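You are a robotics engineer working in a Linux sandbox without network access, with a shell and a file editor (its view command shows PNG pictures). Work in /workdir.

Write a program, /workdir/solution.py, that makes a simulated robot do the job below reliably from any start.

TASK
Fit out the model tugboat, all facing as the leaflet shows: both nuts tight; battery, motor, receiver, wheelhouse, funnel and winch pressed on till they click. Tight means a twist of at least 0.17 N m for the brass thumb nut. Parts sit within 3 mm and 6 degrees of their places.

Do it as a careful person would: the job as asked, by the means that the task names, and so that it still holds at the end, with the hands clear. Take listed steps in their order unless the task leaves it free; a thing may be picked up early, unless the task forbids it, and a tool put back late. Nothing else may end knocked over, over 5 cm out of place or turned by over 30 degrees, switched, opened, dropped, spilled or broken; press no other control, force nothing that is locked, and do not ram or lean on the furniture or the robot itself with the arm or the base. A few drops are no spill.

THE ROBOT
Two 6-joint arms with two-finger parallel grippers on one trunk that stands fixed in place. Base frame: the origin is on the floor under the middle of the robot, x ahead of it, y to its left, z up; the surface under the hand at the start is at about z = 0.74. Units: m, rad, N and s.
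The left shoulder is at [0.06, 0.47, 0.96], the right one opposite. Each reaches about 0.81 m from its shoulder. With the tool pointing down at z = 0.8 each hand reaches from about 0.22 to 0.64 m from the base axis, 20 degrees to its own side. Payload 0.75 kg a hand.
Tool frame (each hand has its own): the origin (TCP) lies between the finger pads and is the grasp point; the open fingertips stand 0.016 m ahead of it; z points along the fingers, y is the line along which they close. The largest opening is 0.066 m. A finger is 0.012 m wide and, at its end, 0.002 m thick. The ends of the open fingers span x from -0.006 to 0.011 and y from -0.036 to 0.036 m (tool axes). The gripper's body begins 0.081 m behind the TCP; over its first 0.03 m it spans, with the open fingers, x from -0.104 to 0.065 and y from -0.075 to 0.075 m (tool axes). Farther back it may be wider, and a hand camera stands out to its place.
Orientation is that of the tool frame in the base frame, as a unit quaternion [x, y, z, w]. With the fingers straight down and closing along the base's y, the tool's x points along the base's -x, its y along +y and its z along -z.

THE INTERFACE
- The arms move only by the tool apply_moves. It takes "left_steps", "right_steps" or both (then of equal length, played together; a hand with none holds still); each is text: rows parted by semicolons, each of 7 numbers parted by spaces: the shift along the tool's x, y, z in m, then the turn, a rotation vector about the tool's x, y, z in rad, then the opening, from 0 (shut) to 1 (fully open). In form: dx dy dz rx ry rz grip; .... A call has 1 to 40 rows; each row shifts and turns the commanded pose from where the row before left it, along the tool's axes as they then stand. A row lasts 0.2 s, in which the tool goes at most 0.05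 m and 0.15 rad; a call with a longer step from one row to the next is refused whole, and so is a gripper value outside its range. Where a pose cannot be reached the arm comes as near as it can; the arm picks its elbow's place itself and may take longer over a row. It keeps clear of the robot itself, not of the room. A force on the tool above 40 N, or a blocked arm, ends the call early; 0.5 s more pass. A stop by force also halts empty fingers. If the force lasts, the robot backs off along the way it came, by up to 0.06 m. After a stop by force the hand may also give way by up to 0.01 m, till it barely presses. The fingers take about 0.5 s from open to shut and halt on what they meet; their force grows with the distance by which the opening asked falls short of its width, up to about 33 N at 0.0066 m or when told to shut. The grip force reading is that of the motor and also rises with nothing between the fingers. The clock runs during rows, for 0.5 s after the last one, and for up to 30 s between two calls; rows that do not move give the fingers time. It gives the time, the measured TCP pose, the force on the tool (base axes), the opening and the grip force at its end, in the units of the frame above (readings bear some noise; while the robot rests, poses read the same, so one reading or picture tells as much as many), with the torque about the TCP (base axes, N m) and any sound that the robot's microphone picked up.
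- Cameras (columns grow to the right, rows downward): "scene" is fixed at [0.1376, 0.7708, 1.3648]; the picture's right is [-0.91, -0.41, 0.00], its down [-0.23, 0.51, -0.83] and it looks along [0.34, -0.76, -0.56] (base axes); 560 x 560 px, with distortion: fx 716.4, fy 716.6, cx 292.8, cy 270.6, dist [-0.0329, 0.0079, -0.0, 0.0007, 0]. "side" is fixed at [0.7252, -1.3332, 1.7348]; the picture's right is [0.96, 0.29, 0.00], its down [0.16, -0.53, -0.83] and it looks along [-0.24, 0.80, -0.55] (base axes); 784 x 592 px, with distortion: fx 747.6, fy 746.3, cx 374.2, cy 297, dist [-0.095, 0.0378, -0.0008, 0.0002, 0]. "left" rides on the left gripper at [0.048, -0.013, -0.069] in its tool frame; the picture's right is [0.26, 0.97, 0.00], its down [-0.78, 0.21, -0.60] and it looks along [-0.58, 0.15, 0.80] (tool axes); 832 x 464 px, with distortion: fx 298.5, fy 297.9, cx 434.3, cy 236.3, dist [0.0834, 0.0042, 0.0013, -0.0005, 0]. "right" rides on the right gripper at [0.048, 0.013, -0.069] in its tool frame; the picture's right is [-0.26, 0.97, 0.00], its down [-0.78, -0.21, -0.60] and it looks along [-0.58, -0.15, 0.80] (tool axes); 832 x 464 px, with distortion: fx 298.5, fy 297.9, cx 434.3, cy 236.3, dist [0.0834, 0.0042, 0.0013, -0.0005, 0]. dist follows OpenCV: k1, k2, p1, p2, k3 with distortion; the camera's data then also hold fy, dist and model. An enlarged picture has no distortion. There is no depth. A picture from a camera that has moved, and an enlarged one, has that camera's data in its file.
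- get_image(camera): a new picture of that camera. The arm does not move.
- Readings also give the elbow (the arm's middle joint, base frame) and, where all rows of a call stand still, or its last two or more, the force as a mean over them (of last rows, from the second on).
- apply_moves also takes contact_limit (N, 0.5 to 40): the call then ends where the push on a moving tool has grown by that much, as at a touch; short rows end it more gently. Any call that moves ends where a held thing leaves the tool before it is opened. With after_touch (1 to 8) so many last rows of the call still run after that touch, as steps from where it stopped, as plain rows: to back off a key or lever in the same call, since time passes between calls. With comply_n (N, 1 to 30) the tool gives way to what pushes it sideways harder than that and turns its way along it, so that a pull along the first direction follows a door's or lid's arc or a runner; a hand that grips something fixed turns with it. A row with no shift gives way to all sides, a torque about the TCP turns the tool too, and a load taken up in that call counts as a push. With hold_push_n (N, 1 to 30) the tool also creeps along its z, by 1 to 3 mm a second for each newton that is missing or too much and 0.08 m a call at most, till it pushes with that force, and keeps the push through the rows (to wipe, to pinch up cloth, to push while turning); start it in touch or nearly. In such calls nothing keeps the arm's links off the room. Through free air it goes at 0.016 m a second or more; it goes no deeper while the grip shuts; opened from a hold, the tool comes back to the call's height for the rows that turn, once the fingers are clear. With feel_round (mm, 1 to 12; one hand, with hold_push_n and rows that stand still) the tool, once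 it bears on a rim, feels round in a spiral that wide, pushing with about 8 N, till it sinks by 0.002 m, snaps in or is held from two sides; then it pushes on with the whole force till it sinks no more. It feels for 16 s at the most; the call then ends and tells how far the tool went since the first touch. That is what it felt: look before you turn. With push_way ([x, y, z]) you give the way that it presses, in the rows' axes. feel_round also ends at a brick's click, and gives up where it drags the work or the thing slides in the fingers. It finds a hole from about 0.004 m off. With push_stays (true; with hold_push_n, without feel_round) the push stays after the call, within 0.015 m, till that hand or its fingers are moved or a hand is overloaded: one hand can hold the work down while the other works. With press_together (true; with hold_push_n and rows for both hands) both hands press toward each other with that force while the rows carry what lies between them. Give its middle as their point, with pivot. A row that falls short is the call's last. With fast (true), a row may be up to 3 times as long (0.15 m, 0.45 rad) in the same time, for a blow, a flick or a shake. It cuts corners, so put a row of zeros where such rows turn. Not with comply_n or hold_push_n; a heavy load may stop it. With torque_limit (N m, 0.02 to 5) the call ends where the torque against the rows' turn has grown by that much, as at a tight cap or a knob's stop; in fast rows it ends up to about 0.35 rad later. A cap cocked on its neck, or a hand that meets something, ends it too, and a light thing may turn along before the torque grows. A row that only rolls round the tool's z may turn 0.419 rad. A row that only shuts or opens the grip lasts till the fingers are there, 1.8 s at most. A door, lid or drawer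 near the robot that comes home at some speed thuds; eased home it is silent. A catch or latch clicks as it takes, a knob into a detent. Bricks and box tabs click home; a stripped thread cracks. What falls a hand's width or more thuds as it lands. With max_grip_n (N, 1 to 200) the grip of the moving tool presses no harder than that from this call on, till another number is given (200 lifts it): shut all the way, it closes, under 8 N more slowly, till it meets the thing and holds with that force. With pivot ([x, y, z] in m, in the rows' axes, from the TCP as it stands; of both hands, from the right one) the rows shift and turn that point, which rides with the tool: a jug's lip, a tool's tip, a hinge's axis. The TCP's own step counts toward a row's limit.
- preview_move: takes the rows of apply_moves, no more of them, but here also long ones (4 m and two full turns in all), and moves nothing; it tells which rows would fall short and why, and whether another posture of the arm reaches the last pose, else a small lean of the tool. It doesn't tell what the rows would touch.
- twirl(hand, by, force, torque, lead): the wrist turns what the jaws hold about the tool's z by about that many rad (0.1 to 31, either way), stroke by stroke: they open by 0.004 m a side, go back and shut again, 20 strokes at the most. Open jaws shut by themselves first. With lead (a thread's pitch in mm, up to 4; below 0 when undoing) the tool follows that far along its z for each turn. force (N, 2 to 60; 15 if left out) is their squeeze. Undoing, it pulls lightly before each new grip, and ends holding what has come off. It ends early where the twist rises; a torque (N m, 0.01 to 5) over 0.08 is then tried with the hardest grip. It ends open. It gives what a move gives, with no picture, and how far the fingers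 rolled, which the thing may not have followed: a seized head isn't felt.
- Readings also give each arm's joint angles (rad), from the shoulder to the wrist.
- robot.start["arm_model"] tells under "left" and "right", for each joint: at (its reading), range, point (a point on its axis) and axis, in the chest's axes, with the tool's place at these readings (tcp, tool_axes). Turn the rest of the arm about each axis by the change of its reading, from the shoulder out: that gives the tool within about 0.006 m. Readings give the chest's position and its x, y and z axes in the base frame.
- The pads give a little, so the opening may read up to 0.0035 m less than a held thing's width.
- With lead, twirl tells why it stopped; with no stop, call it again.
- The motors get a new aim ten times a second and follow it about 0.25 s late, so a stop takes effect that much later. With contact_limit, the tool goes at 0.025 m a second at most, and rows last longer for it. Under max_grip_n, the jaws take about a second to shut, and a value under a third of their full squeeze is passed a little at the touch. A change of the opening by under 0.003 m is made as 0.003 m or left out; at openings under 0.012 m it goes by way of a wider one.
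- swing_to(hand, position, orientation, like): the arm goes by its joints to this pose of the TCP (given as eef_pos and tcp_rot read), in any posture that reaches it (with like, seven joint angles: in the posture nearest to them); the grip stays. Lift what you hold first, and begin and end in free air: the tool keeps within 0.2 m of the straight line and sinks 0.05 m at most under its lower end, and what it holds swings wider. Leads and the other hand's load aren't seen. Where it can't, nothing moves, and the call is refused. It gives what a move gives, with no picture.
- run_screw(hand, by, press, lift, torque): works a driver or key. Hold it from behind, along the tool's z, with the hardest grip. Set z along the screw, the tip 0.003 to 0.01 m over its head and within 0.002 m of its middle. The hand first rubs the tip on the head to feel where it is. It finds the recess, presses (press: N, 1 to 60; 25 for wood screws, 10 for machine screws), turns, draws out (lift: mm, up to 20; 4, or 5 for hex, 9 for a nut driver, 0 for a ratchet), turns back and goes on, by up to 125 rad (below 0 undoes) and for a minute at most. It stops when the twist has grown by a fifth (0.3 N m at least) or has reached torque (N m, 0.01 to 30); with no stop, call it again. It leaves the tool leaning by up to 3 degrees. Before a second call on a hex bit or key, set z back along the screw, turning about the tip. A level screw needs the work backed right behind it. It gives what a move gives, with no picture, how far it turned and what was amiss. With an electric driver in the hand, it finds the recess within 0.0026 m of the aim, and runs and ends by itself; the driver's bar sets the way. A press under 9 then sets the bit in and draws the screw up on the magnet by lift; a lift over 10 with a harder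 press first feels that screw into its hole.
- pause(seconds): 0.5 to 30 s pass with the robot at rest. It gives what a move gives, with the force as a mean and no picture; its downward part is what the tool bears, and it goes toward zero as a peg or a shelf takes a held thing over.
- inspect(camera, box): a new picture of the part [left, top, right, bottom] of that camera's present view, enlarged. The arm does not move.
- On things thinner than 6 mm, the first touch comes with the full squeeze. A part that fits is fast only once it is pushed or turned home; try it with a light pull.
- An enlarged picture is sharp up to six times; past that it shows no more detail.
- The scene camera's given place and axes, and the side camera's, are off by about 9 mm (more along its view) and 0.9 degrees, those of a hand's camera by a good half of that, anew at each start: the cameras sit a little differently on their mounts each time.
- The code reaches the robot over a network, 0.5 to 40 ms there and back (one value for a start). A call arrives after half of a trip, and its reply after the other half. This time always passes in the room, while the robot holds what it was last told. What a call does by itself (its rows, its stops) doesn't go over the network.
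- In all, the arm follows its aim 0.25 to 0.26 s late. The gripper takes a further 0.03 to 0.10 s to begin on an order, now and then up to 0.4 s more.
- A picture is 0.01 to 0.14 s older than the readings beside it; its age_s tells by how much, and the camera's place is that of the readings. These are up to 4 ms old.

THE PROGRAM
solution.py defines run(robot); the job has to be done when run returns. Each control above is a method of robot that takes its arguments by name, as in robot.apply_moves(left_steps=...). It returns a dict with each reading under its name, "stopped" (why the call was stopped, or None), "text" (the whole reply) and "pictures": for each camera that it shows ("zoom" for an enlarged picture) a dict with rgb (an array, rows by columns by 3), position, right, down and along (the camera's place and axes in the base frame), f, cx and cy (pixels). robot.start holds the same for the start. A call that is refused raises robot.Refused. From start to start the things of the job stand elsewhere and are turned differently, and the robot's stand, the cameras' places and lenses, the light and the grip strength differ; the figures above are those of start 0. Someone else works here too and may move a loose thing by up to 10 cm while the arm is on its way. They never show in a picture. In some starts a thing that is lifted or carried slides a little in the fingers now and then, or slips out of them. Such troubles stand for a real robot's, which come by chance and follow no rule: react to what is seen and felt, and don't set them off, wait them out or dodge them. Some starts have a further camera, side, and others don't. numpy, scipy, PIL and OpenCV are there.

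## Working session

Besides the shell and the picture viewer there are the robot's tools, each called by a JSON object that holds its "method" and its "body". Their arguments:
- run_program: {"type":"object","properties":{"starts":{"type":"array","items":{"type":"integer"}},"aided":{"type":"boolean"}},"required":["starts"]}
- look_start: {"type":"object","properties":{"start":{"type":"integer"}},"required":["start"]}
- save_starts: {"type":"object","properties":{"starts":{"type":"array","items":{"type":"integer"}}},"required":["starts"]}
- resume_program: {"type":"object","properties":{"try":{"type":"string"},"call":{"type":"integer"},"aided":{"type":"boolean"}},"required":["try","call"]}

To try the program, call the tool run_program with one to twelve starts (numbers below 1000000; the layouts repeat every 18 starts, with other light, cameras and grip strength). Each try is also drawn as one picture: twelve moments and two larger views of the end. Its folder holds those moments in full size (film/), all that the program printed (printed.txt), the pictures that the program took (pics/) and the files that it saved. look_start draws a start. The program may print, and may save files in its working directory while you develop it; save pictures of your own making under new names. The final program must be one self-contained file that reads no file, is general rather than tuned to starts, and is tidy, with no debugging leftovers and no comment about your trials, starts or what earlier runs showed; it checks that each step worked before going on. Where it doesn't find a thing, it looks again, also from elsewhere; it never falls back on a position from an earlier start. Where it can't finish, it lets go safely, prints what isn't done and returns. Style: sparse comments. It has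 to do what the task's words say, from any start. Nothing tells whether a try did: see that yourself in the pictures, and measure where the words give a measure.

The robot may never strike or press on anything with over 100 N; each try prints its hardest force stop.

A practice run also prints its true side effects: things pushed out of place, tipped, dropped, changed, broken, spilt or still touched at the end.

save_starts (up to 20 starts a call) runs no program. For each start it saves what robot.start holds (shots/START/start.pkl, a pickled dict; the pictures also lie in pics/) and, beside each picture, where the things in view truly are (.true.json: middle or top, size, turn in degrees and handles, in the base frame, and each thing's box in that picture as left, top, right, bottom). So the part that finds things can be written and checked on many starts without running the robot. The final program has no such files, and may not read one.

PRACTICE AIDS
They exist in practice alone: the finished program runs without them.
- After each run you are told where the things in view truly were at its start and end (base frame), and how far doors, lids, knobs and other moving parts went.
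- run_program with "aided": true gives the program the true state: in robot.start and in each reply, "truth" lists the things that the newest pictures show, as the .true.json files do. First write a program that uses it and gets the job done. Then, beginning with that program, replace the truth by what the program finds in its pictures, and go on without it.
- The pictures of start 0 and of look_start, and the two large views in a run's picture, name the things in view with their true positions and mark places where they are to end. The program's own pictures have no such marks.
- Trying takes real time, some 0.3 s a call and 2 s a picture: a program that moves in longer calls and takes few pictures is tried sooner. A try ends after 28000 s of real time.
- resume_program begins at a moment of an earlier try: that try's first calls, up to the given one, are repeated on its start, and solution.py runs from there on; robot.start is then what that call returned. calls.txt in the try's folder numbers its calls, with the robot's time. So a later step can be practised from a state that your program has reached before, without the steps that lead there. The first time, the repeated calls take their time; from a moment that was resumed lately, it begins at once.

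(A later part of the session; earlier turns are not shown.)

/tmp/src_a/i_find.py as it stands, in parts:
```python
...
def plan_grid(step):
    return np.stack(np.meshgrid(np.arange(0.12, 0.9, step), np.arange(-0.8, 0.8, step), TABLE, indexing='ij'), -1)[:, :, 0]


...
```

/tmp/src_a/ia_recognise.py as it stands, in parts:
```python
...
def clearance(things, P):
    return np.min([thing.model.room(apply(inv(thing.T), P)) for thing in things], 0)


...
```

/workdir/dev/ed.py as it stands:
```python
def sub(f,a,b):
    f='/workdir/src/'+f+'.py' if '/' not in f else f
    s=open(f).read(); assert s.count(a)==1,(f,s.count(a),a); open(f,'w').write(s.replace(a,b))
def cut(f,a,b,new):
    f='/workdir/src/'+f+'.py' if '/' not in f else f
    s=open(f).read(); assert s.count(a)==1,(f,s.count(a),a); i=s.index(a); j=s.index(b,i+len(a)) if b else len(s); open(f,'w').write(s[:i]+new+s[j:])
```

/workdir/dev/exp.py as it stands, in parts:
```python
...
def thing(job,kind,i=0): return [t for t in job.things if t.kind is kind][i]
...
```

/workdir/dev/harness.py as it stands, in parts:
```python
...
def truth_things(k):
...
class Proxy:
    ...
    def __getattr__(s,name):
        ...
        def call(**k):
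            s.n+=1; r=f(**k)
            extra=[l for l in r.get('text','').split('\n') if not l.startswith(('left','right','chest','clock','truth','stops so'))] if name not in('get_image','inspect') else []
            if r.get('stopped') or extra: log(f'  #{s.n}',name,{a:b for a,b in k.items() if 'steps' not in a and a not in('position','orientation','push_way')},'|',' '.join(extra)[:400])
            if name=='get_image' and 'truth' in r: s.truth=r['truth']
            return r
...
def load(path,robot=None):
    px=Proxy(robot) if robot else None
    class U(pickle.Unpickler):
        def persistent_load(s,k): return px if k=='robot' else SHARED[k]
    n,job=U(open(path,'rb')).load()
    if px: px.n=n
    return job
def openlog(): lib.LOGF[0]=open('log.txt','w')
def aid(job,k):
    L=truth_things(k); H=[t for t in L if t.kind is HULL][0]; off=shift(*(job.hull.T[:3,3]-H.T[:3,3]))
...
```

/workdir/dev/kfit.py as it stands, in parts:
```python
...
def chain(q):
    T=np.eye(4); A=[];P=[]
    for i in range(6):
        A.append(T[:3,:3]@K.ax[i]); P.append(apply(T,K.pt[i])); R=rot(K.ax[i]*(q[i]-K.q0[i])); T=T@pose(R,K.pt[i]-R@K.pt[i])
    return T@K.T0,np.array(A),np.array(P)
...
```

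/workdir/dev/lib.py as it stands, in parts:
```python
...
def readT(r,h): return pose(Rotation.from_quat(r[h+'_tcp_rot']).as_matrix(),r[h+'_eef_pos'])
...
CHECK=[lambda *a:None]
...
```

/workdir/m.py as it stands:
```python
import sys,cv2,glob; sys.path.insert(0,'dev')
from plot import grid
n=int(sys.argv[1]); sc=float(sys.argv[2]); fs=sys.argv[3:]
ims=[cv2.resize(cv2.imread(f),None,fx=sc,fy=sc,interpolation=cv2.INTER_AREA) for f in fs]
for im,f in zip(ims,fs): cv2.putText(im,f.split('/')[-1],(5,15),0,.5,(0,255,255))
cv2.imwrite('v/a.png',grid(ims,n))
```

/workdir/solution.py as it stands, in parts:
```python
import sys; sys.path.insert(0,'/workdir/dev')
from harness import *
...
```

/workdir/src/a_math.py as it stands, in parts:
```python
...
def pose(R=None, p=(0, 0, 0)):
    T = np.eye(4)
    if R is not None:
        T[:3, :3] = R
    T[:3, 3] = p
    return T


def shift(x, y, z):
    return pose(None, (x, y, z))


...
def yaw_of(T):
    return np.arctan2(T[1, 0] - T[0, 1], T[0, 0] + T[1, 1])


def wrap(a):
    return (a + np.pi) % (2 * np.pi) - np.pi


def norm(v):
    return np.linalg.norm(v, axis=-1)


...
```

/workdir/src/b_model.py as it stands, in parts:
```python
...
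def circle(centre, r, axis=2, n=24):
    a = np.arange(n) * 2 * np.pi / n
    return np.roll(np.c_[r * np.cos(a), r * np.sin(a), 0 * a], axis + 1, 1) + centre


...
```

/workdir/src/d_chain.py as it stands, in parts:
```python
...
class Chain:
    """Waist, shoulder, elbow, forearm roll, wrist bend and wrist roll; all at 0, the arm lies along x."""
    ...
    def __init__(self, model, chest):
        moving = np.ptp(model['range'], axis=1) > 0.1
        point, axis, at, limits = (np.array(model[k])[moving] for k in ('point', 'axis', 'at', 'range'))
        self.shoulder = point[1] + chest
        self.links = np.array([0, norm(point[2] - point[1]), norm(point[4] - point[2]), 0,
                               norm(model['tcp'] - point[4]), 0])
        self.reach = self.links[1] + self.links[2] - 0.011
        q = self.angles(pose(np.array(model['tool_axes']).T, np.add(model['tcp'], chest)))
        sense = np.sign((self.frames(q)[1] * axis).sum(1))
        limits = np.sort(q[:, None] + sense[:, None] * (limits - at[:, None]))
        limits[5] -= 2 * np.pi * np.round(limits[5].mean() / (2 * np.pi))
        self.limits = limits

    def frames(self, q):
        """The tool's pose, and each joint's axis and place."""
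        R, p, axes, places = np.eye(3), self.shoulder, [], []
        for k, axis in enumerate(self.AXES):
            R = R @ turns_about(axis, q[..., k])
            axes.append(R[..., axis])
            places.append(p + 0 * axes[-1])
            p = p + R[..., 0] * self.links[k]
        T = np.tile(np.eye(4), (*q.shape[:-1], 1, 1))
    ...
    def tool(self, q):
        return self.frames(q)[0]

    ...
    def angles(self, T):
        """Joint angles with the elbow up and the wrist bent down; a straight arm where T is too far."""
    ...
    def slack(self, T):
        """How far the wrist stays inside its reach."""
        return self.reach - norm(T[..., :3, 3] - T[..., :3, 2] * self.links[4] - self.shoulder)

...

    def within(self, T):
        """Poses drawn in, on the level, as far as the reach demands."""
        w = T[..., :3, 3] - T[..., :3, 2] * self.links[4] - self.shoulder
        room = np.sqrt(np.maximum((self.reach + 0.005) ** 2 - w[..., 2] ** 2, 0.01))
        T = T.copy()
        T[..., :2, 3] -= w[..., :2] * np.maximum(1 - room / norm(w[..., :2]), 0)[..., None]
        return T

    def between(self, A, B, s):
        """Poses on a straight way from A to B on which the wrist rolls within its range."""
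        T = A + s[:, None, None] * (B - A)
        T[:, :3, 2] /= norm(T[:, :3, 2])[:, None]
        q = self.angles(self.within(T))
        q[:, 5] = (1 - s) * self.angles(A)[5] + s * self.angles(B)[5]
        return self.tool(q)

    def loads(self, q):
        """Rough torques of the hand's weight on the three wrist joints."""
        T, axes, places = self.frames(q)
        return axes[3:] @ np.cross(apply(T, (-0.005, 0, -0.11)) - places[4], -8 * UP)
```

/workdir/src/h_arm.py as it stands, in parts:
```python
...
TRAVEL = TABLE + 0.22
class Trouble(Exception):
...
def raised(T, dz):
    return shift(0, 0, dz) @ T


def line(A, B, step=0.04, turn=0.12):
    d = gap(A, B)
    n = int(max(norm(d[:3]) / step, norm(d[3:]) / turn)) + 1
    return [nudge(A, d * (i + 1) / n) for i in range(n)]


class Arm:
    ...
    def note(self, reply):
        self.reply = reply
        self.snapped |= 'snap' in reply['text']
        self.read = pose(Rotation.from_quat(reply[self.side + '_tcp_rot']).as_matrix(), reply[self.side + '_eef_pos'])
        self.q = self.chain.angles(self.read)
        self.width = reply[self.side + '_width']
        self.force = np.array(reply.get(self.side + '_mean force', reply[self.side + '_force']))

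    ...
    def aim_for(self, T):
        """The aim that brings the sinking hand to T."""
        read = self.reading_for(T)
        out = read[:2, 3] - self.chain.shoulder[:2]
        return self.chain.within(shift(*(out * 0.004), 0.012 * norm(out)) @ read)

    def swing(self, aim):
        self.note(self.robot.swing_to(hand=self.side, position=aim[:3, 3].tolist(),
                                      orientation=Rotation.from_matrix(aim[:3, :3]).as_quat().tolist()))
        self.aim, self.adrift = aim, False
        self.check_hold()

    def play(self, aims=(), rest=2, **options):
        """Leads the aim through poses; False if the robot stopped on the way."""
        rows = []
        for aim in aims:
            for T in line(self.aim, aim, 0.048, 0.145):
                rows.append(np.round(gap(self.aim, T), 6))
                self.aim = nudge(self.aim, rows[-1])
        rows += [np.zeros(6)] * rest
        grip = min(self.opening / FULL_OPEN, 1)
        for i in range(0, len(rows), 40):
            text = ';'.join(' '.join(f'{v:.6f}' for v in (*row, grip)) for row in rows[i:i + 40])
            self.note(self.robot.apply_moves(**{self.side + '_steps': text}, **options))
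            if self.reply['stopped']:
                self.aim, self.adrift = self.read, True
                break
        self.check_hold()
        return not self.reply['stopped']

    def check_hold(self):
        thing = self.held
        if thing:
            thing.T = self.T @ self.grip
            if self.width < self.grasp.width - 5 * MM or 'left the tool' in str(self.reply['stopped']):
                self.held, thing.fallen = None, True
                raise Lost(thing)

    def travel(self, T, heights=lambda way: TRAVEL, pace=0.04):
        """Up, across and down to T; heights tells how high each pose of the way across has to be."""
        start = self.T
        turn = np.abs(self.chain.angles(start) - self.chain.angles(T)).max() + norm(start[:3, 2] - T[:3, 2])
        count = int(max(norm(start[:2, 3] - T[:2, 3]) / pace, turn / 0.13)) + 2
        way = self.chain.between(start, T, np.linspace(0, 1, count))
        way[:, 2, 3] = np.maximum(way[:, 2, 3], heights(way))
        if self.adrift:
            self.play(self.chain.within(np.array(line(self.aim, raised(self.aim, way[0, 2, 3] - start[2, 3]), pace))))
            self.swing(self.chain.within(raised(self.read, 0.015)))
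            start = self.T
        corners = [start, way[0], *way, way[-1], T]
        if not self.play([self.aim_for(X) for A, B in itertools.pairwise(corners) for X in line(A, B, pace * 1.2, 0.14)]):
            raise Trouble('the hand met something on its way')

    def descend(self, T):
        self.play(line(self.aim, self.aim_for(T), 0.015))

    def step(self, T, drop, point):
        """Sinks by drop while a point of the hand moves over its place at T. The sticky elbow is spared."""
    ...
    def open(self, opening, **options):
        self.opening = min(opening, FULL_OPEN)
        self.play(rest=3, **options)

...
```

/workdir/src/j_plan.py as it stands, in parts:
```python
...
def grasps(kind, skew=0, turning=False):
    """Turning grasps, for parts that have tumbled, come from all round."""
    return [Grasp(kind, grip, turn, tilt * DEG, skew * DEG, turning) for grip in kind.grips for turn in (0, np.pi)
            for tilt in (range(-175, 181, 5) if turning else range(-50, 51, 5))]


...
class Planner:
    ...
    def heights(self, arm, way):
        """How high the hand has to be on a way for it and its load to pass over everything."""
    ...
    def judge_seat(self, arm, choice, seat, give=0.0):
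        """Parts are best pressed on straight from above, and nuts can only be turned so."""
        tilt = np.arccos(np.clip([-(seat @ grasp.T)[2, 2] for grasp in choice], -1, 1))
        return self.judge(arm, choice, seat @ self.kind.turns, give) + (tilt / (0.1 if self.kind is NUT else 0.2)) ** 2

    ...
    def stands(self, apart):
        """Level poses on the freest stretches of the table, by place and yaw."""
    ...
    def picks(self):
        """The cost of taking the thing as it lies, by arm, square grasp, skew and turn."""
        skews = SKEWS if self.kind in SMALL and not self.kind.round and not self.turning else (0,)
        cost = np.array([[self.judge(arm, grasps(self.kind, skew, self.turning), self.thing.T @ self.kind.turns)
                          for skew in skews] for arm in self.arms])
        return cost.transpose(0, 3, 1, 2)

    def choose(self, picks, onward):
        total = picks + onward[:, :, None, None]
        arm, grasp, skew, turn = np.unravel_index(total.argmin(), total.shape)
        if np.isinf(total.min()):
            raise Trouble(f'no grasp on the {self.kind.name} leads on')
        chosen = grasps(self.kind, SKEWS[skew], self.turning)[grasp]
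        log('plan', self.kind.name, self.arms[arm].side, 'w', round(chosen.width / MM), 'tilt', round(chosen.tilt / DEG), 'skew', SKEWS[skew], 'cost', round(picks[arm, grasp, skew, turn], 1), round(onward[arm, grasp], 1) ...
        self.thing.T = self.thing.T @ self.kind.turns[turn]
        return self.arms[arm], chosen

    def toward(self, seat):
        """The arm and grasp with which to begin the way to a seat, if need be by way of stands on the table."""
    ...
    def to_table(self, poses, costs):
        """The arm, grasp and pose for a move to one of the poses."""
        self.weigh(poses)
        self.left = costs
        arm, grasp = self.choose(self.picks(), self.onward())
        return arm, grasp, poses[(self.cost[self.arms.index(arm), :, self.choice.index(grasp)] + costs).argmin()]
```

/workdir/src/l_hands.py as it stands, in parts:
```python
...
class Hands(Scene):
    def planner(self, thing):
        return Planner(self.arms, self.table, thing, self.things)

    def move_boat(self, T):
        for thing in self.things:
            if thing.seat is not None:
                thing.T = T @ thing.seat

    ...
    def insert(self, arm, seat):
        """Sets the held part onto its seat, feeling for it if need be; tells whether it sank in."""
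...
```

{"method": "resume_program", "body": {"try": "035_start16", "call": 53, "aided": true}}

```text
start 16: the program ran to its end; ended at 172 s after 19 calls; force stops 0; side effects: none; picture: runs/037_start16/film.png
truly, at the start (base frame, m): open tugboat hull middle [0.509, -0.023, 0.788], turned -91.0 degrees; green tugboat deck middle [0.325, 0.039, 0.754], turned 92.0 degrees; blue rudder servo middle [0.46, -0.271, 0.754], turned -174.0 degrees; ballast bar middle [0.63, -0.099, 0.748], turned 98.0 degrees; ballast bar middle [0.502, -0.244, 0.748], turned -86.0 degrees; yellow battery pack middle [0.441, 0.225, 0.754], turned 13.0 degrees; drive motor middle [0.279, 0.238, 0.755], turned -6.0 degrees; red radio receiver middle [0.529, 0.225, 0.748], turned 74.0 degrees; brass thumb nut middle [0.348, -0.25, 0.748], turned 59.0 degrees; brass thumb nut middle [0.25, -0.187, 0.748], turned 144.0 degrees; white wheelhouse middle [0.665, 0.195, 0.762], turned -117.0 degrees; orange funnel middle [0.425, -0.383, 0.761], turned -72.0 degrees; towing winch middle [0.291, -0.304, 0.753], turned 40.0 degrees
truly, at the end (base frame, m): open tugboat hull middle [0.509, -0.023, 0.788], turned -91.0 degrees; green tugboat deck middle [0.325, 0.039, 0.754], turned 92.0 degrees; blue rudder servo middle [0.46, -0.271, 0.754], turned -174.0 degrees; ballast bar middle [0.63, -0.099, 0.748], turned 98.0 degrees; ballast bar middle [0.502, -0.244, 0.748], turned -86.0 degrees; yellow battery pack middle [0.441, 0.225, 0.754], turned 13.0 degrees; drive motor middle [0.279, 0.238, 0.755], turned -6.0 degrees; red radio receiver middle [0.529, 0.225, 0.748], turned 74.0 degrees; brass thumb nut middle [0.348, -0.25, 0.748], turned 59.0 degrees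; brass thumb nut middle [0.268, -0.202, 0.748], turned -30.0 degrees; white wheelhouse middle [0.665, 0.195, 0.762], turned -117.0 degrees; orange funnel middle [0.425, -0.383, 0.761], turned -72.0 degrees; towing winch middle [0.291, -0.304, 0.753], turned 40.0 degrees; capstan drum middle [0.443, -0.49, 0.778], turned -90.0 degrees
```

```bash
cd /workdir; sed -n '/^67 apply/,$p' runs/037_start16/log.txt | cut -c1-700
```

```text
67 apply_moves 7 [ 0.9   0.75  0.    1.22 -0.02  2.13  1.37] mine [ 0.9  -0.62  1.03 -0.02  2.13  1.37] aim [ 0.9  -0.66  1.01 -0.03  2.13  1.37] [ 0.11  9.32 12.39  2.55  0.44 -0.35]
0.000514 -0.003550 -0.006145 -0.021760 -0.004030 0.000508 1.000000;0.001305 -0.007819 -0.006095 -0.000000 0.000000 0.000000 1.000000;0.001306 -0.007819 -0.006096 -0.000000 0.000000 0.000000 1.000000;0.001306 -0.007819 -0.006096 -0.000000 0.000000 0.000000 1.000000;0.001305 -0.007819 -0.006095 -0.000 
 None 
 clock: 166.6
right_eef_pos: [0.2868, -0.1894, 0.9066]
right_tcp_rot: [0.207, 0.862, -0.424, -0.183]
right_force: [-0.8, 0.8, -1.3]
right_mean force: [-0.03, 0.14, -1.91]
right_torque: [0.07, -0.03, -0.01]
right_width: 0.066
right_grip_force: 0.1
right_joint angles: [0.902, 0.75, 0.0, 1.222, -0.024, 2.128, 1.372]
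right_elbow: [0.214, -0.2749, 1.139]
right joints allow a turn about the tool's z of: [1.571, -4.363]
chest position: [-0.0002, 0.0001, 0.9599]
chest axes: [[1.0, 0.0, 0.0], [0.0, 1.0, 0.0], [0.0, 0.0, 1.0]] ['stopped', 'text', 'clock', 'left_eef_pos', 'left_tcp_rot', 'left_force', 'left_mean force', 'left_torque', 'left_width', 'left_grip_force', 'left_joint angles', 'left_elbow', 'right_eef_pos', 'right_tcp_rot', 'right_force', 'right_mean force', 'right_torque', 'right_width', 'right_grip_force', 'right_joint angles', 'right_elbow', "right joints allow a turn about the tool's z of", 'chest position', 'chest axes', 'truth', 'pictures']
68 apply_moves 18 [ 0.9   0.74  0.    1.21 -0.02  2.19  1.37] mine [ 0.9  -0.63  1.01 -0.02  2.19  1.37] aim [ 0.81 -1.17  1.49  0.26  1.52  0.79] [-32.43 -12.81  33.91  47.17   2.86  32.  ]
0.003899 -0.014139 -0.007855 0.044588 0.007435 -0.006735 1.000000;0.003673 -0.021625 -0.015492 0.000059 -0.000395 -0.000549 1.000000;0.000000 0.000000 -0.000000 -0.000000 -0.000000 -0.000000 1.000000;0.002101 0.000164 0.000379 -0.064047 0.013942 -0.062033 1.000000;0.002106 0.000282 0.000427 -0.06779 
 None 
 clock: 167.6
right_eef_pos: [0.2845, -0.1915, 0.9206]
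right_tcp_rot: [0.206, 0.854, -0.439, -0.19]
right_force: [-0.4, -0.3, -1.9]
right_torque: [0.04, -0.04, 0.03]
right_width: 0.066
right_grip_force: 0.0
right_joint angles: [0.902, 0.744, 0.0, 1.208, -0.023, 2.187, 1.372]
right_elbow: [0.213, -0.276, 1.14]
right hand out of reach, approached as far as the arm can: row 2 (row 2: joint 5 at its end (1 is at the shoulder); short by 0.027 m and 0.0 rad)
right joints allow a turn about the tool's z of: [1.571, -4.363]
chest position: [-0.0002, 0.0001, 0.9599]
chest axes: [[1.0, 0.0, 0.0], [0.0, 1.0, 0.0], [0.0, 0.0, 1.0]] ['stopped', 'text', 'clock', 'left_eef_pos', 'left_tcp_rot', 'left_force', 'left_torque', 'left_width', 'left_grip_force', 'left_joint angles', 'left_elbow', 'right_eef_pos', 'right_tcp_rot', 'right_force', 'right_torque', 'right_width', 'right_grip_force', 'right_joint angles', 'right_elbow', 'right hand out of reach, approached as far as the arm can', "right joints allow a turn about the tool's z of", 'chest position', 'chest axes', 'truth', 'pictures']
look
70 apply_moves 40 [ 0.9   0.74  0.    1.21 -0.02  2.19  1.37] mine [ 0.9  -0.63  1.01 -0.02  2.19  1.37] aim [ 1.08 -1.41  1.8  -0.34  1.3  -1.21] [-20.31 -42.49  34.87 -26.95  71.8  137.67]
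-0.002515 -0.001726 -0.001087 0.117645 0.007116 0.079640 1.000000;-0.002642 -0.001637 -0.000907 0.117645 0.007116 0.079639 1.000000;-0.002762 -0.001519 -0.000740 0.117645 0.007116 0.079640 1.000000;-0.002873 -0.001373 -0.000589 0.117644 0.007116 0.079639 1.000000;-0.002972 -0.001201 -0.000459 0.1176 
 None 
 clock: 168.5
right_eef_pos: [0.2846, -0.1914, 0.9218]
right_tcp_rot: [0.206, 0.854, -0.438, -0.189]
right_force: [1.1, 1.9, -1.3]
right_torque: [0.01, -0.02, -0.02]
right_width: 0.066
right_grip_force: 0.0
right_joint angles: [0.902, 0.74, 0.0, 1.208, -0.023, 2.187, 1.372]
right_elbow: [0.2132, -0.277, 1.1411]
right hand out of reach, approached as far as the arm can: row 1 (row 1: joint 5 at its end (1 is at the shoulder); short by 0.004 m and 0.14 rad)
right joints allow a turn about the tool's z of: [1.571, -4.363]
chest position: [-0.0002, 0.0001, 0.9599]
chest axes: [[1.0, 0.0, 0.0], [0.0, 1.0, 0.0], [0.0, 0.0, 1.0]] ['stopped', 'text', 'clock', 'left_eef_pos', 'left_tcp_rot', 'left_force', 'left_torque', 'left_width', 'left_grip_force', 'left_joint angles', 'left_elbow', 'right_eef_pos', 'right_tcp_rot', 'right_force', 'right_torque', 'right_width', 'right_grip_force', 'right_joint angles', 'right_elbow', 'right hand out of reach, approached as far as the arm can', "right joints allow a turn about the tool's z of", 'chest position', 'chest axes', 'truth', 'pictures']
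look
72 apply_moves 40 [0.69 0.2  0.   1.72 0.29 1.52 3.06] mine [ 0.69 -1.17  1.52  0.29  1.53  3.06] aim [ 1.08 -1.41  1.8  -0.34  1.3  -1.21] [  2.46 -32.07   7.85  16.64 -42.18 -81.69]
-0.000306 -0.002305 -0.000288 -0.024741 0.065927 0.126421 1.000000;-0.000572 -0.002240 -0.000374 -0.024742 0.065927 0.126421 1.000000;-0.000822 -0.002142 -0.000473 -0.024741 0.065927 0.126421 1.000000;-0.001049 -0.002011 -0.000588 -0.024741 0.065927 0.126421 1.000000;-0.001251 -0.001848 -0.000710 -0 
 None 
 clock: 172.0
right_eef_pos: [0.2869, -0.2072, 0.955]
right_tcp_rot: [0.916, 0.342, -0.189, -0.09]
right_force: [3.3, 2.9, 0.4]
right_torque: [0.0, 0.08, 0.03]
right_width: 0.066
right_grip_force: 0.0
right_joint angles: [0.693, 0.204, 0.0, 1.721, 0.291, 1.525, 3.058]
right_elbow: [0.1519, -0.3941, 1.2419]
right hand out of reach, approached as far as the arm can: row 14 (row 14: joint 6 at its end (1 is at the shoulder); short by 0.002 m and 0.122 rad)
right joints allow a turn about the tool's z of: [0.0, -6.109]
chest position: [-0.0002, 0.0001, 0.9599]
chest axes: [[1.0, 0.0, 0.0], [0.0, 1.0, 0.0], [0.0, 0.0, 1.0]] ['stopped', 'text', 'clock', 'left_eef_pos', 'left_tcp_rot', 'left_force', 'left_torque', 'left_width', 'left_grip_force', 'left_joint angles', 'left_elbow', 'right_eef_pos', 'right_tcp_rot', 'right_force', 'right_torque', 'right_width', 'right_grip_force', 'right_joint angles', 'right_elbow', 'right hand out of reach, approached as far as the arm can', "right joints allow a turn about the tool's z of", 'chest position', 'chest axes', 'truth', 'pictures']
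```

```bash
cd /workdir; cat > /tmp/e.py <<'E'
import sys; sys.path.insert(0,'/workdir/dev')
from ed import *
f='src/d_chain.py'
sub(f,"""        limits[5] -= 2 * np.pi * np.round(limits[5].mean() / (2 * np.pi))
        self.limits = limits
""","""        limits[5] -= 2 * np.pi * np.round(limits[5].mean() / (2 * np.pi))
        limits[4, 0] = 0.2
        self.limits, self.moving, self.sense = limits, moving, sense
        self.zero = wrap(at - sense * q)

    def posture(self, T):
        \"\"\"The robot's own seven joint angles for a pose.\"\"\"
        joints = np.zeros(len(self.moving))
        joints[self.moving] = self.zero + self.sense * self.angles(T)
        return joints.tolist()
""")
cut(f,"    def within(self, T):","    def loads(self, q):",'''    def within(self, T):
        """Poses drawn in, on the level, as far as the reach demands, and kept off the joints' ends."""
        w = T[..., :3, 3] - T[..., :3, 2] * self.links[4] - self.shoulder
        room = np.sqrt(np.maximum((self.reach + 0.005) ** 2 - w[..., 2] ** 2, 0.01))
        T = T.copy()
        T[..., :2, 3] -= w[..., :2] * np.maximum(1 - room / norm(w[..., :2]), 0)[..., None]
        return self.tool(np.clip(self.angles(T), self.limits[:, 0] + self.MARGINS / 4, self.limits[:, 1] - self.MARGINS / 4))

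    def between(self, A, B, s):
        """Poses on a straight way from A to B on which the wrist stays within its range."""
        even = self.angles(A) + s[:, None] * (self.angles(B) - self.angles(A))
        T = self.tool(even)
        T[:, :3, 3] = A[:3, 3] + s[:, None] * (B - A)[:3, 3]
        q = self.angles(self.within(T))
        q[:, 5] = even[:, 5] + wrap(q[:, 5] - even[:, 5]) * 0
        return self.tool(q)

''')
sub(f,"even[:, 5] + wrap(q[:, 5] - even[:, 5]) * 0","even[:, 5]")
f='src/h_arm.py'
sub(f,"""        self.note(self.robot.swing_to(hand=self.side, position=aim[:3, 3].tolist(),
""","""        self.note(self.robot.swing_to(hand=self.side, position=aim[:3, 3].tolist(), like=self.chain.posture(aim),
""")
sub(f,"""        self.snapped |= 'snap' in reply['text']
""","""        self.snapped |= 'snap' in reply['text']
        self.halted = bool(reply['stopped']) or 'out of reach' in reply['text']
""")
sub(f,"""            if self.reply['stopped']:
                self.aim, self.adrift = self.read, True
                break
        self.check_hold()
        return not self.reply['stopped']
""","""            if self.halted:
                self.aim, self.adrift = self.read, True
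                break
        self.check_hold()
        return not self.halted
""")
cut(f,"    def travel(self","    def descend(self",'''    def travel(self, T, heights=lambda way: TRAVEL, pace=0.04):
        """Up, across and down to T; heights tells how high each pose of the way across has to be."""
        for _ in range(3):
            start = self.T
            turn = np.abs(self.chain.angles(start) - self.chain.angles(T)).max() + norm(start[:3, 2] - T[:3, 2])
            count = int(max(norm(start[:2, 3] - T[:2, 3]) / pace, turn / 0.13)) + 2
            way = self.chain.between(start, T, np.linspace(0, 1, count))
            way[:, 2, 3] = np.maximum(way[:, 2, 3], heights(way))
            if self.adrift:
                self.play(self.chain.within(np.array(line(self.aim, raised(self.aim, way[0, 2, 3] - start[2, 3]), pace))))
                self.swing(self.chain.within(raised(self.read, 0.015)))
            corners = [self.T, way[0], *way, way[-1], T]
            if self.play([self.aim_for(X) for A, B in itertools.pairwise(corners) for X in line(A, B, pace * 1.2, 0.14)]):
                return
            if self.reply['stopped']:
                break
        raise Trouble('the hand is held up on its way')

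''')
f='src/j_plan.py'
sub(f,"""        self.thing.T = self.thing.T @ self.kind.turns[turn]
        return self.arms[arm], chosen
""","""        self.thing.T = self.thing.T @ self.kind.turns[turn]
        self.chosen = self.cost[arm, :, grasp]
        return self.arms[arm], chosen
""")
sub(f,"poses[(self.cost[self.arms.index(arm), :, self.choice.index(grasp)] + costs).argmin()]","poses[(self.chosen + costs).argmin()]")
f='dev/harness.py'
sub(f,"if not l.startswith(('left','right','chest','clock','truth','stops so'))]","if 'out of reach' in l or not l.startswith(('left','right','chest','clock','truth','stops so'))]")
sub(f,"""    if px: px.n=n
""","""    if px: px.n=n
    for a in getattr(job,'arms',None) or job[0].arms:
        if not hasattr(a.chain,'zero'): a.chain.limits[4,0]=.2; a.chain.moving=np.arange(7)!=2; a.chain.sense=np.ones(6); a.chain.zero=np.array([0,1.373,.197,0,0,0])
""")
E
python3 /tmp/e.py; cat > dev/t8.py <<'E'
from harness import *
# offline walk through the plans
import lib
def mock(job,out):
    lib.log=lambda *a:out.append(a) if a[0] in('plan','room') else 0
    def take(arm,thing,grasp,pl):
        arm.held=thing; arm.grasp=grasp; arm.grip=inv(grasp.square); arm.home=thing.T
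    def set_down(arm,T): arm.held.T=T; arm.held=None; out.append(('>',np.round(T[:2,3],2)))
    def let_go(arm): arm.held=None
    def fasten(t): t.done=True
    job.approach=lambda *a:True; job.take=take; job.set_down=set_down; job.insert=job.inspect_seat=lambda *a:True; job.let_go=let_go; job.fasten=fasten
    job.lift=job.hover=job.see_boat=job.see_lying=job.use=job.press=lambda *a:0; job.drag=lambda arm,way:job.move_boat(shift(*way)@job.hull.T); lib.CHECK[0]=lambda *a:0
    for a in job.arms: a.picture=a.travel=lambda *a:0; a.snapped=True
def text(out): return ' '.join('%s%s%d%s'%(o[1][:3],o[2][0].upper(),abs(o[6]),('/%d'%o[8] if o[8] else '')+('(%.0f)'%o[10] if o[10]>4 else '')) if o[0]=='plan' else 'ROOM%d,%d'%(o[1][0]*1e3,o[3]*1e3) if o[0]=='room' else '>' if o[0]=='>' else str(o) for o in out)
if __name__=='__main__':
  for k in map(int,sys.argv[1:]):
    job=load(f'v/found{k}.pkl'); job.__class__=Job; job.hull.seat=np.eye(4); out=[]; t0=time.time(); mock(job,out)
    try:
        for kind in KINDS:
            for seat in kind.seats: job.fit(kind,seat)
    except Trouble as e: out.append(('FAIL',e))
    print(k,round(time.time()-t0),text(out),flush=True)
    if out[-1][0]=='FAIL' or os.environ.get('DRAW'):
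        t=job.choose(kind,seat) if out[-1][0]=='FAIL' else job.deck; pl=job.planner(t); S=job.hull.T@seat; st=pl.stands(.034)
        print('  at',np.round(t.T[:2,3],3),'seat',np.round(S[:2,3],3),'pick',pl.picks().min((1,2,3)),'put',[pl.judge_seat(a,grasps(kind,0),S).min() for a in job.arms],len(st))
        P=plan_grid(CELL); im=np.zeros((*P.shape[:2],3),np.uint8)+200; im[job.table.edge<0]=0; im[job.table.other<0]=(0,0,255); im[clearance(job.things,P+UP*.002)<0]=(0,120,0)
        for p in st[:,0,:2,3]: q=(p-job.table.corner)/CELL; cv2.circle(im,(int(q[1]),int(q[0])),2,(255,0,0),-1)
        cv2.imwrite(f'v/m{k}.png',im[::-1,::-1])
E
python3 - <<'E'
import sys; sys.path.insert(0,'/workdir/dev')
from harness import *
s=pickle.load(open('/workdir/shots/0/start.pkl','rb'))
for side in('left','right'):
    c=Chain(s['arm_model'][side],s['chest position']); print(c.zero,c.sense,c.posture(readT(s,side)),s[side+'_joint angles'])
E
(python3 dev/t8.py 0 1 2 3 4 5 6 7 8 > /tmp/a.txt 2>&1 & python3 dev/t8.py 9 10 11 13 14 15 16 17 > /tmp/b.txt 2>&1; wait); cat /tmp/a.txt /tmp/b.txt
```

```text
[-0.00019515  1.37517613  0.19579886  0.00065999  0.00034087 -0.00103099] [-1.  1.  1. -1.  1. -1.] [0.8992776956057608, 0.2560656733286404, 0.0, 1.456856359064592, -0.000242467350937415, 1.4463711067199385, 0.8965618556343408] [0.899, 0.257, 0.0, 1.456, 0.0, 1.447, 0.895]
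[-0.00021127  1.37472338  0.19607178  0.00052286  0.00060676 -0.00090683] [1. 1. 1. 1. 1. 1.] [0.7351582256127737, 0.22994061208429462, 0.0, 1.463044692441723, -0.00021688336743965115, 1.4633357034432828, 0.7305476459235487] [0.735, 0.23, 0.0, 1.464, 0.0, 1.463, 0.731]
Still running in the background as job /tmp/bash_jobs.1000/4f0cdce30f63 (pid 11618).
```

```bash
cd /workdir; sed -i "s/a.chain.sense=np.ones(6);/a.chain.sense=np.ones(6) if a.side=='right' else np.array([-1,1,1,-1,1,-1.]);/" dev/harness.py; cat /tmp/a.txt /tmp/b.txt
```

```text
0 58 decL0 > ROOM-80,17 hulL5 balR25 balR0 > balL25 > balL5 batL0 motL15 > motL5 serR5/10 recL0 decL0 thuR0 > thuL0 thuR0 wheL0 funR10 winR5
1 85 ROOM-56,14 hulL0 balR20 > balL25 > balL5 balL35/20(6) > balL5 batL0 motL0 serR35 > serR0 recL35 > recL0 decL0 thuR15 > thuL0 thuR0 wheL0 funR0 > funL0 winR10
2 29 decL0 > ROOM-88,12 hulL0 balL20 balR10 > balL5 batL5 motL0 serR5 > serL5 recL20 decL0 ROOM-56,47 decL0 ('FAIL', Trouble('no grasp on the thumb nut leads on'))
  at [ 0.666 -0.059] seat [0.369 0.292] pick [inf inf] put [np.float64(0.13083490752787716), np.float64(inf)] 108
3 117 decL0 > ROOM-92,36 hulL0 balR35 > balL5 balR5 > balL5 batL0 motL0 serL40/-10 > serL5 recL40/10 > recL0 decL0 thuR0 > thuL0 thuR5 wheL5 funR10 > funL0 winR10 > winL0
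4 23 decL0 > ROOM-52,-6 hulL0 balL20 decL0 > ROOM-12,1 hulL0 balR10 > balL15 batL5/10 motL10 serL50/20(8) > serL5 recL10 decL0 ROOM-40,24 decL0 ('FAIL', Trouble('no grasp on the thumb nut leads on'))
  at [ 0.585 -0.128] seat [0.372 0.262] pick [inf inf] put [np.float64(0.1308810600937383), np.float64(inf)] 118
5 64 decL0 > ROOM-88,13 hulL0 balR25 > balL5 balL40/20(6) > balL5 batL35 > batL0 motL0 serR0 recL10 decL0 thuR0 > thuL0 thuR0 wheL0 funR10 > funL0 winR10
6 78 balR0 > balL5 balR25 > balL5 batL15 motL0 serR20 > serL5 recL5 decL0 ROOM-76,68 decL0 thuR10 > thuL0 thuL20 > thuL0 wheL0 funR40 > funL0 winL10
7 69 ROOM-16,18 hulL0 balL15/-10 balR5 > balL5 batL0 ROOM-68,67 hulL0 motL0 serR15 > serL5 recL10 decL0 ROOM-52,103 decL0 thuR15 > thuL0 thuL35 > thuL0 wheL25 > wheL0 funL0 winL10
9 52 decR0 > ROOM-88,18 hulR5 balR5 balR5 batL5 motL25 serR5 recL5 decR0 thuR10 > thuL0 thuR0 wheL45/-20(6) > wheR5 funR0 winR20
10 89 decL0 > ROOM-72,22 hulL0 balL30 > balL5 balR5 > balL5 batL0 motL0 serL0 recL5 decL0 thuR30 > thuL0 thuR5 wheL0 funR30 > funL0 winR15 > winL0
11 61 decL0 > ROOM-68,21 hulL5 balR25/10 balR0 > balL20 batL35 > batL0 motL5 serR5 recL0 decL0 thuR5 > thuL0 thuR0 wheL0 funR10 winL10
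13 108 decL0 > ROOM-52,20 hulL0 balL10/-10 balR0 > balL10 batL20/-20(6) > batL5 motL0 serR0 > serL5 recL20 > recL0 decL0 thuL35 > thuL0 thuR0 wheL0 funR10 > funL0 winR15 > winL0
14 47 decL10 > ROOM-92,-16 hulL15 balR40 > balL5 balR40 > balL5 batL5 motL20 > motL10 serR5 recL5 decL10 ROOM-56,16 decL15 thuR30 > thuL35 > thuL0 thuR0 wheL0 funR15 winR5
15 70 decL5 > ROOM-88,14 hulL0 balR40/-10 > balL20 balR10 > balL30 > balL5 batL0 motL0 serL10 recL0 decL0 thuR0 > thuL0 thuR0 wheL10 funR5 > funL0 winR10
16 44 decL0 > ROOM-132,5 hulR15 balR35/20(6) > balR5 balR5 batL0 motL15 serR5 recL0 decR0 thuR5 > thuL0 thuR0 wheL30 > wheL0 funR5 winR0
17 1 decL0 > ROOM-80,16 hulL0 ('FAIL', Trouble('no grasp on the ballast bar leads on'))
  at [0.609 0.091] seat [0.415 0.166] pick [inf inf] put [np.float64(0.6919267980099917), np.float64(inf)] 83
```

```bash
cd /workdir; sleep 20; cat /tmp/a.txt | tail -3; python3 m.py 3 1.0 v/m2.png v/m4.png v/m17.png; python3 - <<'E'
import sys; sys.path.insert(0,'/workdir/dev')
from harness import *
for k in (2,4,17):
    print(k,[(t.kind.name[:5],np.round(t.T[:2,3],3).tolist(),round(yaw_of(t.T)/DEG)) for t in truth_things(k)])
E
python3 m.py 3 0.9 shots/2/pics/*scene.png shots/4/pics/*scene.png shots/17/pics/*scene.png; cp v/a.png v/b.png;  python3 m.py 3 1.0 v/m2.png v/m4.png v/m17.png
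```

```text
5 64 decL0 > ROOM-88,13 hulL0 balR25 > balL5 balL40/20(6) > balL5 batL35 > batL0 motL0 serR0 recL10 decL0 thuR0 > thuL0 thuR0 wheL0 funR10 > funL0 winR10
6 78 balR0 > balL5 balR25 > balL5 batL15 motL0 serR20 > serL5 recL5 decL0 ROOM-76,68 decL0 thuR10 > thuL0 thuL20 > thuL0 wheL0 funR40 > funL0 winL10
7 69 ROOM-16,18 hulL0 balL15/-10 balR5 > balL5 batL0 ROOM-68,67 hulL0 motL0 serR15 > serL5 recL10 decL0 ROOM-52,103 decL0 thuR15 > thuL0 thuL35 > thuL0 wheL25 > wheL0 funL0 winL10
2 [('hull', [0.519, 0.163], -88), ('deck', [0.357, 0.155], -88), ('servo', [0.523, -0.207], -27), ('balla', [0.591, -0.237], -35), ('balla', [0.63, 0.138], 61), ('batte', [0.614, 0.386], -76), ('motor', [0.484, 0.411], -5), ('recei', [0.659, 0.218], 153), ('thumb', [0.663, -0.062], -127), ('thumb', [0.405, -0.087], -17), ('wheel', [0.349, 0.406], 152), ('funne', [0.641, 0.078], -70), ('winch', [0.383, -0.238], -174), ('other', [0.493, -0.29], -90)]
4 [('hull', [0.483, 0.141], -89), ('deck', [0.314, 0.116], -96), ('servo', [0.577, -0.004], -99), ('balla', [0.495, -0.081], -131), ('balla', [0.59, 0.069], -133), ('batte', [0.486, 0.38], -109), ('motor', [0.594, 0.198], 117), ('recei', [0.422, 0.349], 94), ('thumb', [0.306, -0.163], -49), ('thumb', [0.592, -0.123], 141), ('wheel', [0.299, 0.364], -95), ('funne', [0.591, -0.066], -119), ('winch', [0.567, -0.245], -166), ('other', [0.443, -0.29], -90), ('other', [0.453, -0.45], -90)]
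17 [('hull', [0.461, 0.137], -86), ('deck', [0.3, 0.09], -85), ('servo', [0.363, -0.226], 63), ('balla', [0.586, -0.179], -128), ('balla', [0.607, 0.091], 148), ('batte', [0.587, 0.368], -84), ('motor', [0.616, 0.175], -121), ('recei', [0.309, 0.293], -81), ('thumb', [0.478, -0.065], 47), ('thumb', [0.464, -0.119], -35), ('wheel', [0.4, 0.357], -160), ('funne', [0.318, -0.104], -176), ('winch', [0.552, -0.115], -138), ('other', [0.443, -0.34], -90)]
```

View /workdir/v/a.png

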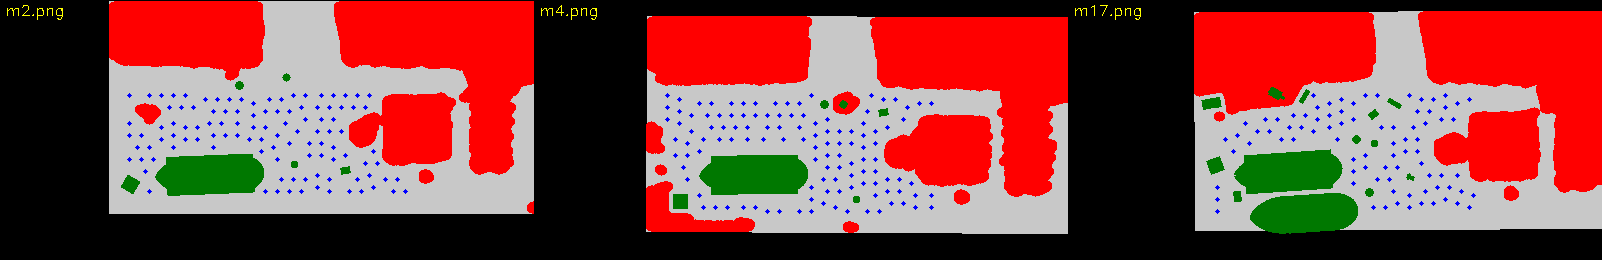

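View /workdir/v/b.png

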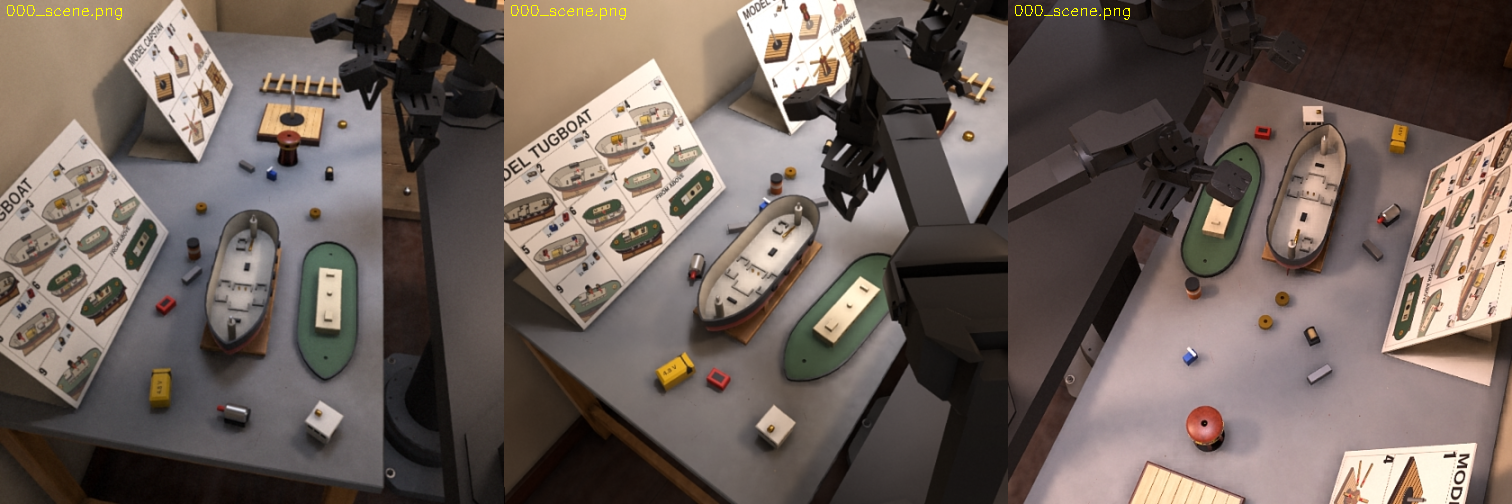

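```bash
cd /workdir; cat /tmp/a.txt | tail -2; ls -la v/found{2,4,17}.pkl src/ia_recognise.py; ls runs/*/boot.pkl | tr '\n' ' '; python3 - <<'E'
import sys; sys.path.insert(0,'/workdir/dev')
from harness import *
for k in range(18):
    L=truth_things(k); O=[t for t in L if t.kind.name=='other']; S=[t for t in L if t.kind in SMALL]
    far=max(S,key=lambda t:min(norm(t.T[:2,3]-(.06,s*.47)) for s in(1,-1)))
    d=min((float(norm(o.T[:2,3]-t.T[:2,3])-o.model.high[0,:2].max()-t.kind.radius),t.kind.name) for o in O for t in S) if O else None
    dd=min((float(norm(o.T[:2,3]-t.T[:2,3])-o.kind.radius-t.kind.radius)) for o in S for t in S if o is not t)
    print(k,d,'parts %.3f'%dd,'far',far.kind.name,far.T[:2,3],round(min(norm(far.T[:2,3]-(.06,s*.47)) for s in(1,-1)),3))
job=load('v/found2.pkl'); job.__class__=Job; t=max((t for t in job.things if t.kind is NUT),key=lambda t:t.T[0,3]); pl=job.planner(t); a=job.arms[1]
print(a.chain.links,a.chain.reach,a.chain.shoulder)
for g in grasps(NUT):
    if abs(g.tilt)>.6:
        T=t.T@NUT.turns@g.T; s=a.chain.slack(T); i=s.argmax(); print(round(g.tilt/DEG),g.cost,round(s[i]*1e3,1),np.round(a.chain.angles(T[i]),2),pl.room(T[i][None],g.opening))
E
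```

```text
7 69 ROOM-16,18 hulL0 balL15/-10 balR5 > balL5 batL0 ROOM-68,67 hulL0 motL0 serR15 > serL5 recL10 decL0 ROOM-52,103 decL0 thuR15 > thuL0 thuL35 > thuL0 wheL25 > wheL0 funL0 winL10
8 121 balL10/-20(6) balR0 > balL5 batL5 motL30/-10(6) > motL0 serR0 > serL5 recL0 decL0 ROOM-100,81 decL0 thuR5 > thuL0 thuR15 > thuL0 wheL0 funR45 > funL0 winR10 > winL0
-rw-r--r-- 1 agent agent    9604 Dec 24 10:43 src/ia_recognise.py
-rw-r--r-- 1 agent agent 1825470 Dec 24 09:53 v/found17.pkl
-rw-r--r-- 1 agent agent 1832622 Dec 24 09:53 v/found2.pkl
-rw-r--r-- 1 agent agent 4273084 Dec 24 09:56 v/found4.pkl
runs/011_start11/boot.pkl runs/018_start0/boot.pkl runs/018_start1/boot.pkl runs/018_start2/boot.pkl runs/018_start3/boot.pkl runs/018_start4/boot.pkl runs/018_start5/boot.pkl runs/018_start6/boot.pkl runs/018_start7/boot.pkl runs/018_start8/boot.pkl runs/019_start10/boot.pkl runs/019_start11/boot.pkl runs/019_start13/boot.pkl runs/019_start14/boot.pkl runs/019_start15/boot.pkl runs/019_start16/boot.pkl runs/019_start17/boot.pkl runs/019_start2/boot.pkl runs/019_start7/boot.pkl runs/019_start9/boot.pkl 0 (0.09866134155558297, 'ballast bar') parts 0.019 far ballast bar [ 0.611 -0.144] 0.64
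1 (0.10494111444536335, 'thumb nut') parts 0.049 far servo [ 0.715 -0.284] 0.681
2 (0.0462841896838192, 'servo') parts 0.025 far thumb nut [ 0.663 -0.062] 0.728
3 (0.08234264209067893, 'thumb nut') parts 0.008 far servo [0.638 0.065] 0.706
4 (0.08570819948440227, 'winch') parts 0.020 far servo [ 0.577 -0.004] 0.696
5 (0.060205196424485574, 'servo') parts 0.045 far ballast bar [ 0.584 -0.02 ] 0.691
6 (-0.09599096297740464, 'battery') parts 0.024 far funnel [ 0.604 -0.011] 0.712
7 (0.0327349690114062, 'servo') parts 0.041 far thumb nut [0.576 0.029] 0.679
8 (0.09503560526164036, 'ballast bar') parts 0.011 far funnel [ 0.62 -0.02] 0.718
9 (0.0452006343690748, 'thumb nut') parts 0.040 far wheelhouse [0.598 0.023] 0.699
10 (-0.05204259926141107, 'ballast bar') parts 0.019 far funnel [ 0.623 -0.101] 0.673
11 (0.07905289295574784, 'thumb nut') parts 0.022 far battery [0.61  0.107] 0.659
12 (-0.055592964600108555, 'wheelhouse') parts 0.025 far thumb nut [ 0.721 -0.176] 0.723
13 (-0.06401580175449388, 'ballast bar') parts 0.017 far thumb nut [0.564 0.013] 0.68
14 (0.12246662740024473, 'winch') parts 0.035 far ballast bar [ 0.699 -0.249] 0.676
15 (-0.04728582398011773, 'ballast bar') parts 0.029 far ballast bar [ 0.607 -0.077] 0.674
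16 None parts 0.014 far ballast bar [ 0.63  -0.099] 0.68
17 (0.09729840109735666, 'servo') parts 0.030 far ballast bar [0.607 0.091] 0.665
[0.         0.30584725 0.30009987 0.         0.19982375 0.        ] 0.5949471161673926 [ 0.0601 -0.4699  0.9602]
-50 0.0 18.4 [ 0.59 -0.19  0.63  0.06  0.26 -0.07] [-0.0013115]
-45 0.0 7.3 [ 0.59 -0.15  0.49  0.03  0.44 -0.04] [0.00713174]
-40 0.0 -5.3 [ 0.59 -0.06  0.28  0.02  0.66 -0.03] [0.01551304]
-35 0.0 -19.2 [ 0.59  0.06  0.    0.01  0.9  -0.02] [0.0237687]
35 0.0 -15.3 [0.59 0.06 0.   0.01 0.9  3.12] [0.02949427]
40 0.0 -1.7 [ 0.59 -0.09  0.35  0.02  0.61  3.11] [0.01554756]
45 0.0 10.5 [ 0.59 -0.16  0.53  0.03  0.41  3.1 ] [0.00147484]
50 0.0 21.1 [ 0.59 -0.19  0.65  0.06  0.24  3.07] [-1.]
-50 0.0 18.4 [ 0.59 -0.19  0.63  0.06  0.26 -0.07] [-0.0013115]
-45 0.0 7.3 [ 0.59 -0.15  0.49  0.03  0.44 -0.04] [0.00713174]
-40 0.0 -5.3 [ 0.59 -0.06  0.28  0.02  0.66 -0.03] [0.01551304]
-35 0.0 -19.2 [ 0.59  0.06  0.    0.01  0.9  -0.02] [0.0237687]
35 0.0 -15.3 [0.59 0.06 0.   0.01 0.9  3.12] [0.02949427]
40 0.0 -1.7 [ 0.59 -0.09  0.35  0.02  0.61  3.11] [0.01554756]
45 0.0 10.5 [ 0.59 -0.16  0.53  0.03  0.41  3.1 ] [0.00147484]
50 0.0 21.1 [ 0.59 -0.19  0.65  0.06  0.24  3.07] [-1.]
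```

```bash
cd /workdir; grep -l "found{" dev/*.py; cat dev/t7.py; cat dev/t6.py | head -30
```

```text
dev/d6.py
dev/d7.py
dev/d8.py
dev/t8.py
from lib import *
log=pickle.load(open('runs/010_start9/log.pkl','rb')); ims=[]
for n in range(4):
    for j in (2,1,0,4):
        L=[l for l in log if l[0]==(n,j)]; c=np.array([l[1] for l in L]); q=np.array([l[2] for l in L])
        r=np.array([l[5] for l in L]); r=r-(r-q).mean(0); ims.append(panel([((c[:,j]-c[0,j])*1e3,(x[:,j]-c[0,j])*1e3) for x in (q,r)],f'pose {n} joint {j}',w=380,h=260))
for n in (1,3):
    for j in (3,5):
        L=[l for l in log if l[0]==(n,j)]; c=np.array([l[1] for l in L]); q=np.array([l[2] for l in L])
        r=np.array([l[5] for l in L]); r=r-(r-q).mean(0); ims.append(panel([((c[:,j]-c[0,j])*1e3,(x[:,j]-c[0,j])*1e3) for x in (q,r)],f'pose {n} joint {j}',w=380,h=260))
cv2.imwrite('v/a.png',grid(ims,4))
for n in range(4):
    print(n); 
    for l in log:
        if l[0]==(n,-1): print(np.round((l[2]-l[1])*1e3,1),l[3])
from t4 import *
st=pickle.load(open('shots/0/start.pkl','rb')); A=[FakeArm(st,h) for h in('left','right')]
SK=(0,-10,10,-20,20,-30,30)
for k in range(18):
  for mode in (0,1,2):
    L=truth_things(k); H=[t for t in L if t.kind is HULLK][0]; D=[t for t in L if t.kind is DECK][0]
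    def free(t,dx):
        P=apply(shift(-dx,0,0)@t.T,t.model.points); 
        return all(t.model.room(apply(inv(shift(-dx,0,0)@t.T),apply(o.T,o.model.points))).min()>.008 for o in L if o is not t)
    def slide_(t,xmin):
        d=0
        while t.T[0,3]-d-.005>xmin and free(t,d+.005): d+=.005
        t.T=shift(-d,0,0)@t.T; return d
    dd=slide_(D,.25) if mode==2 else 0
    dh=slide_(H,.36) if mode else 0
    line_=f'{k:2d} m{mode} d{dd*1000:3.0f} h{dh*1000:3.0f}'
    for kind in KINDS:
        for t,seat in zip([t for t in L if t.kind is kind],kind.seats):
            others=[o for o in L if o is not t]; G=grasps(kind,SK); G0=grasps(kind); turns=np.array([flat((0,0,0),a) for a in kind.turns])
            pick=np.array([judge(a,G,t.T@turns,others).min(0) for a in A]); put=np.array([judge(a,G0,H.T@seat@turns,others).min(0) for a in A])
            g=G[np.unravel_index(pick.argmin(),pick.shape)[1]]; g2=G0[np.unravel_index(put.argmin(),put.shape)[1]]
            if pick.min()>3.5: line_+=' %s:%s'%(kind.name[:3],'NONE' if np.isinf(pick.min()) else '%d/%d(%.0f)'%(abs(round(g.tilt/DEG)),abs(round(g.skew/DEG)),pick.min()))
            if np.isinf(put.min()) or abs(g2.tilt)>(.3 if kind is not NUT else .01): line_+=' >%s:%s'%(kind.name[:3],'NONE' if np.isinf(put.min()) else abs(round(g2.tilt/DEG)))
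            t.T=H.T@seat
    print(line_,flush=True)
```

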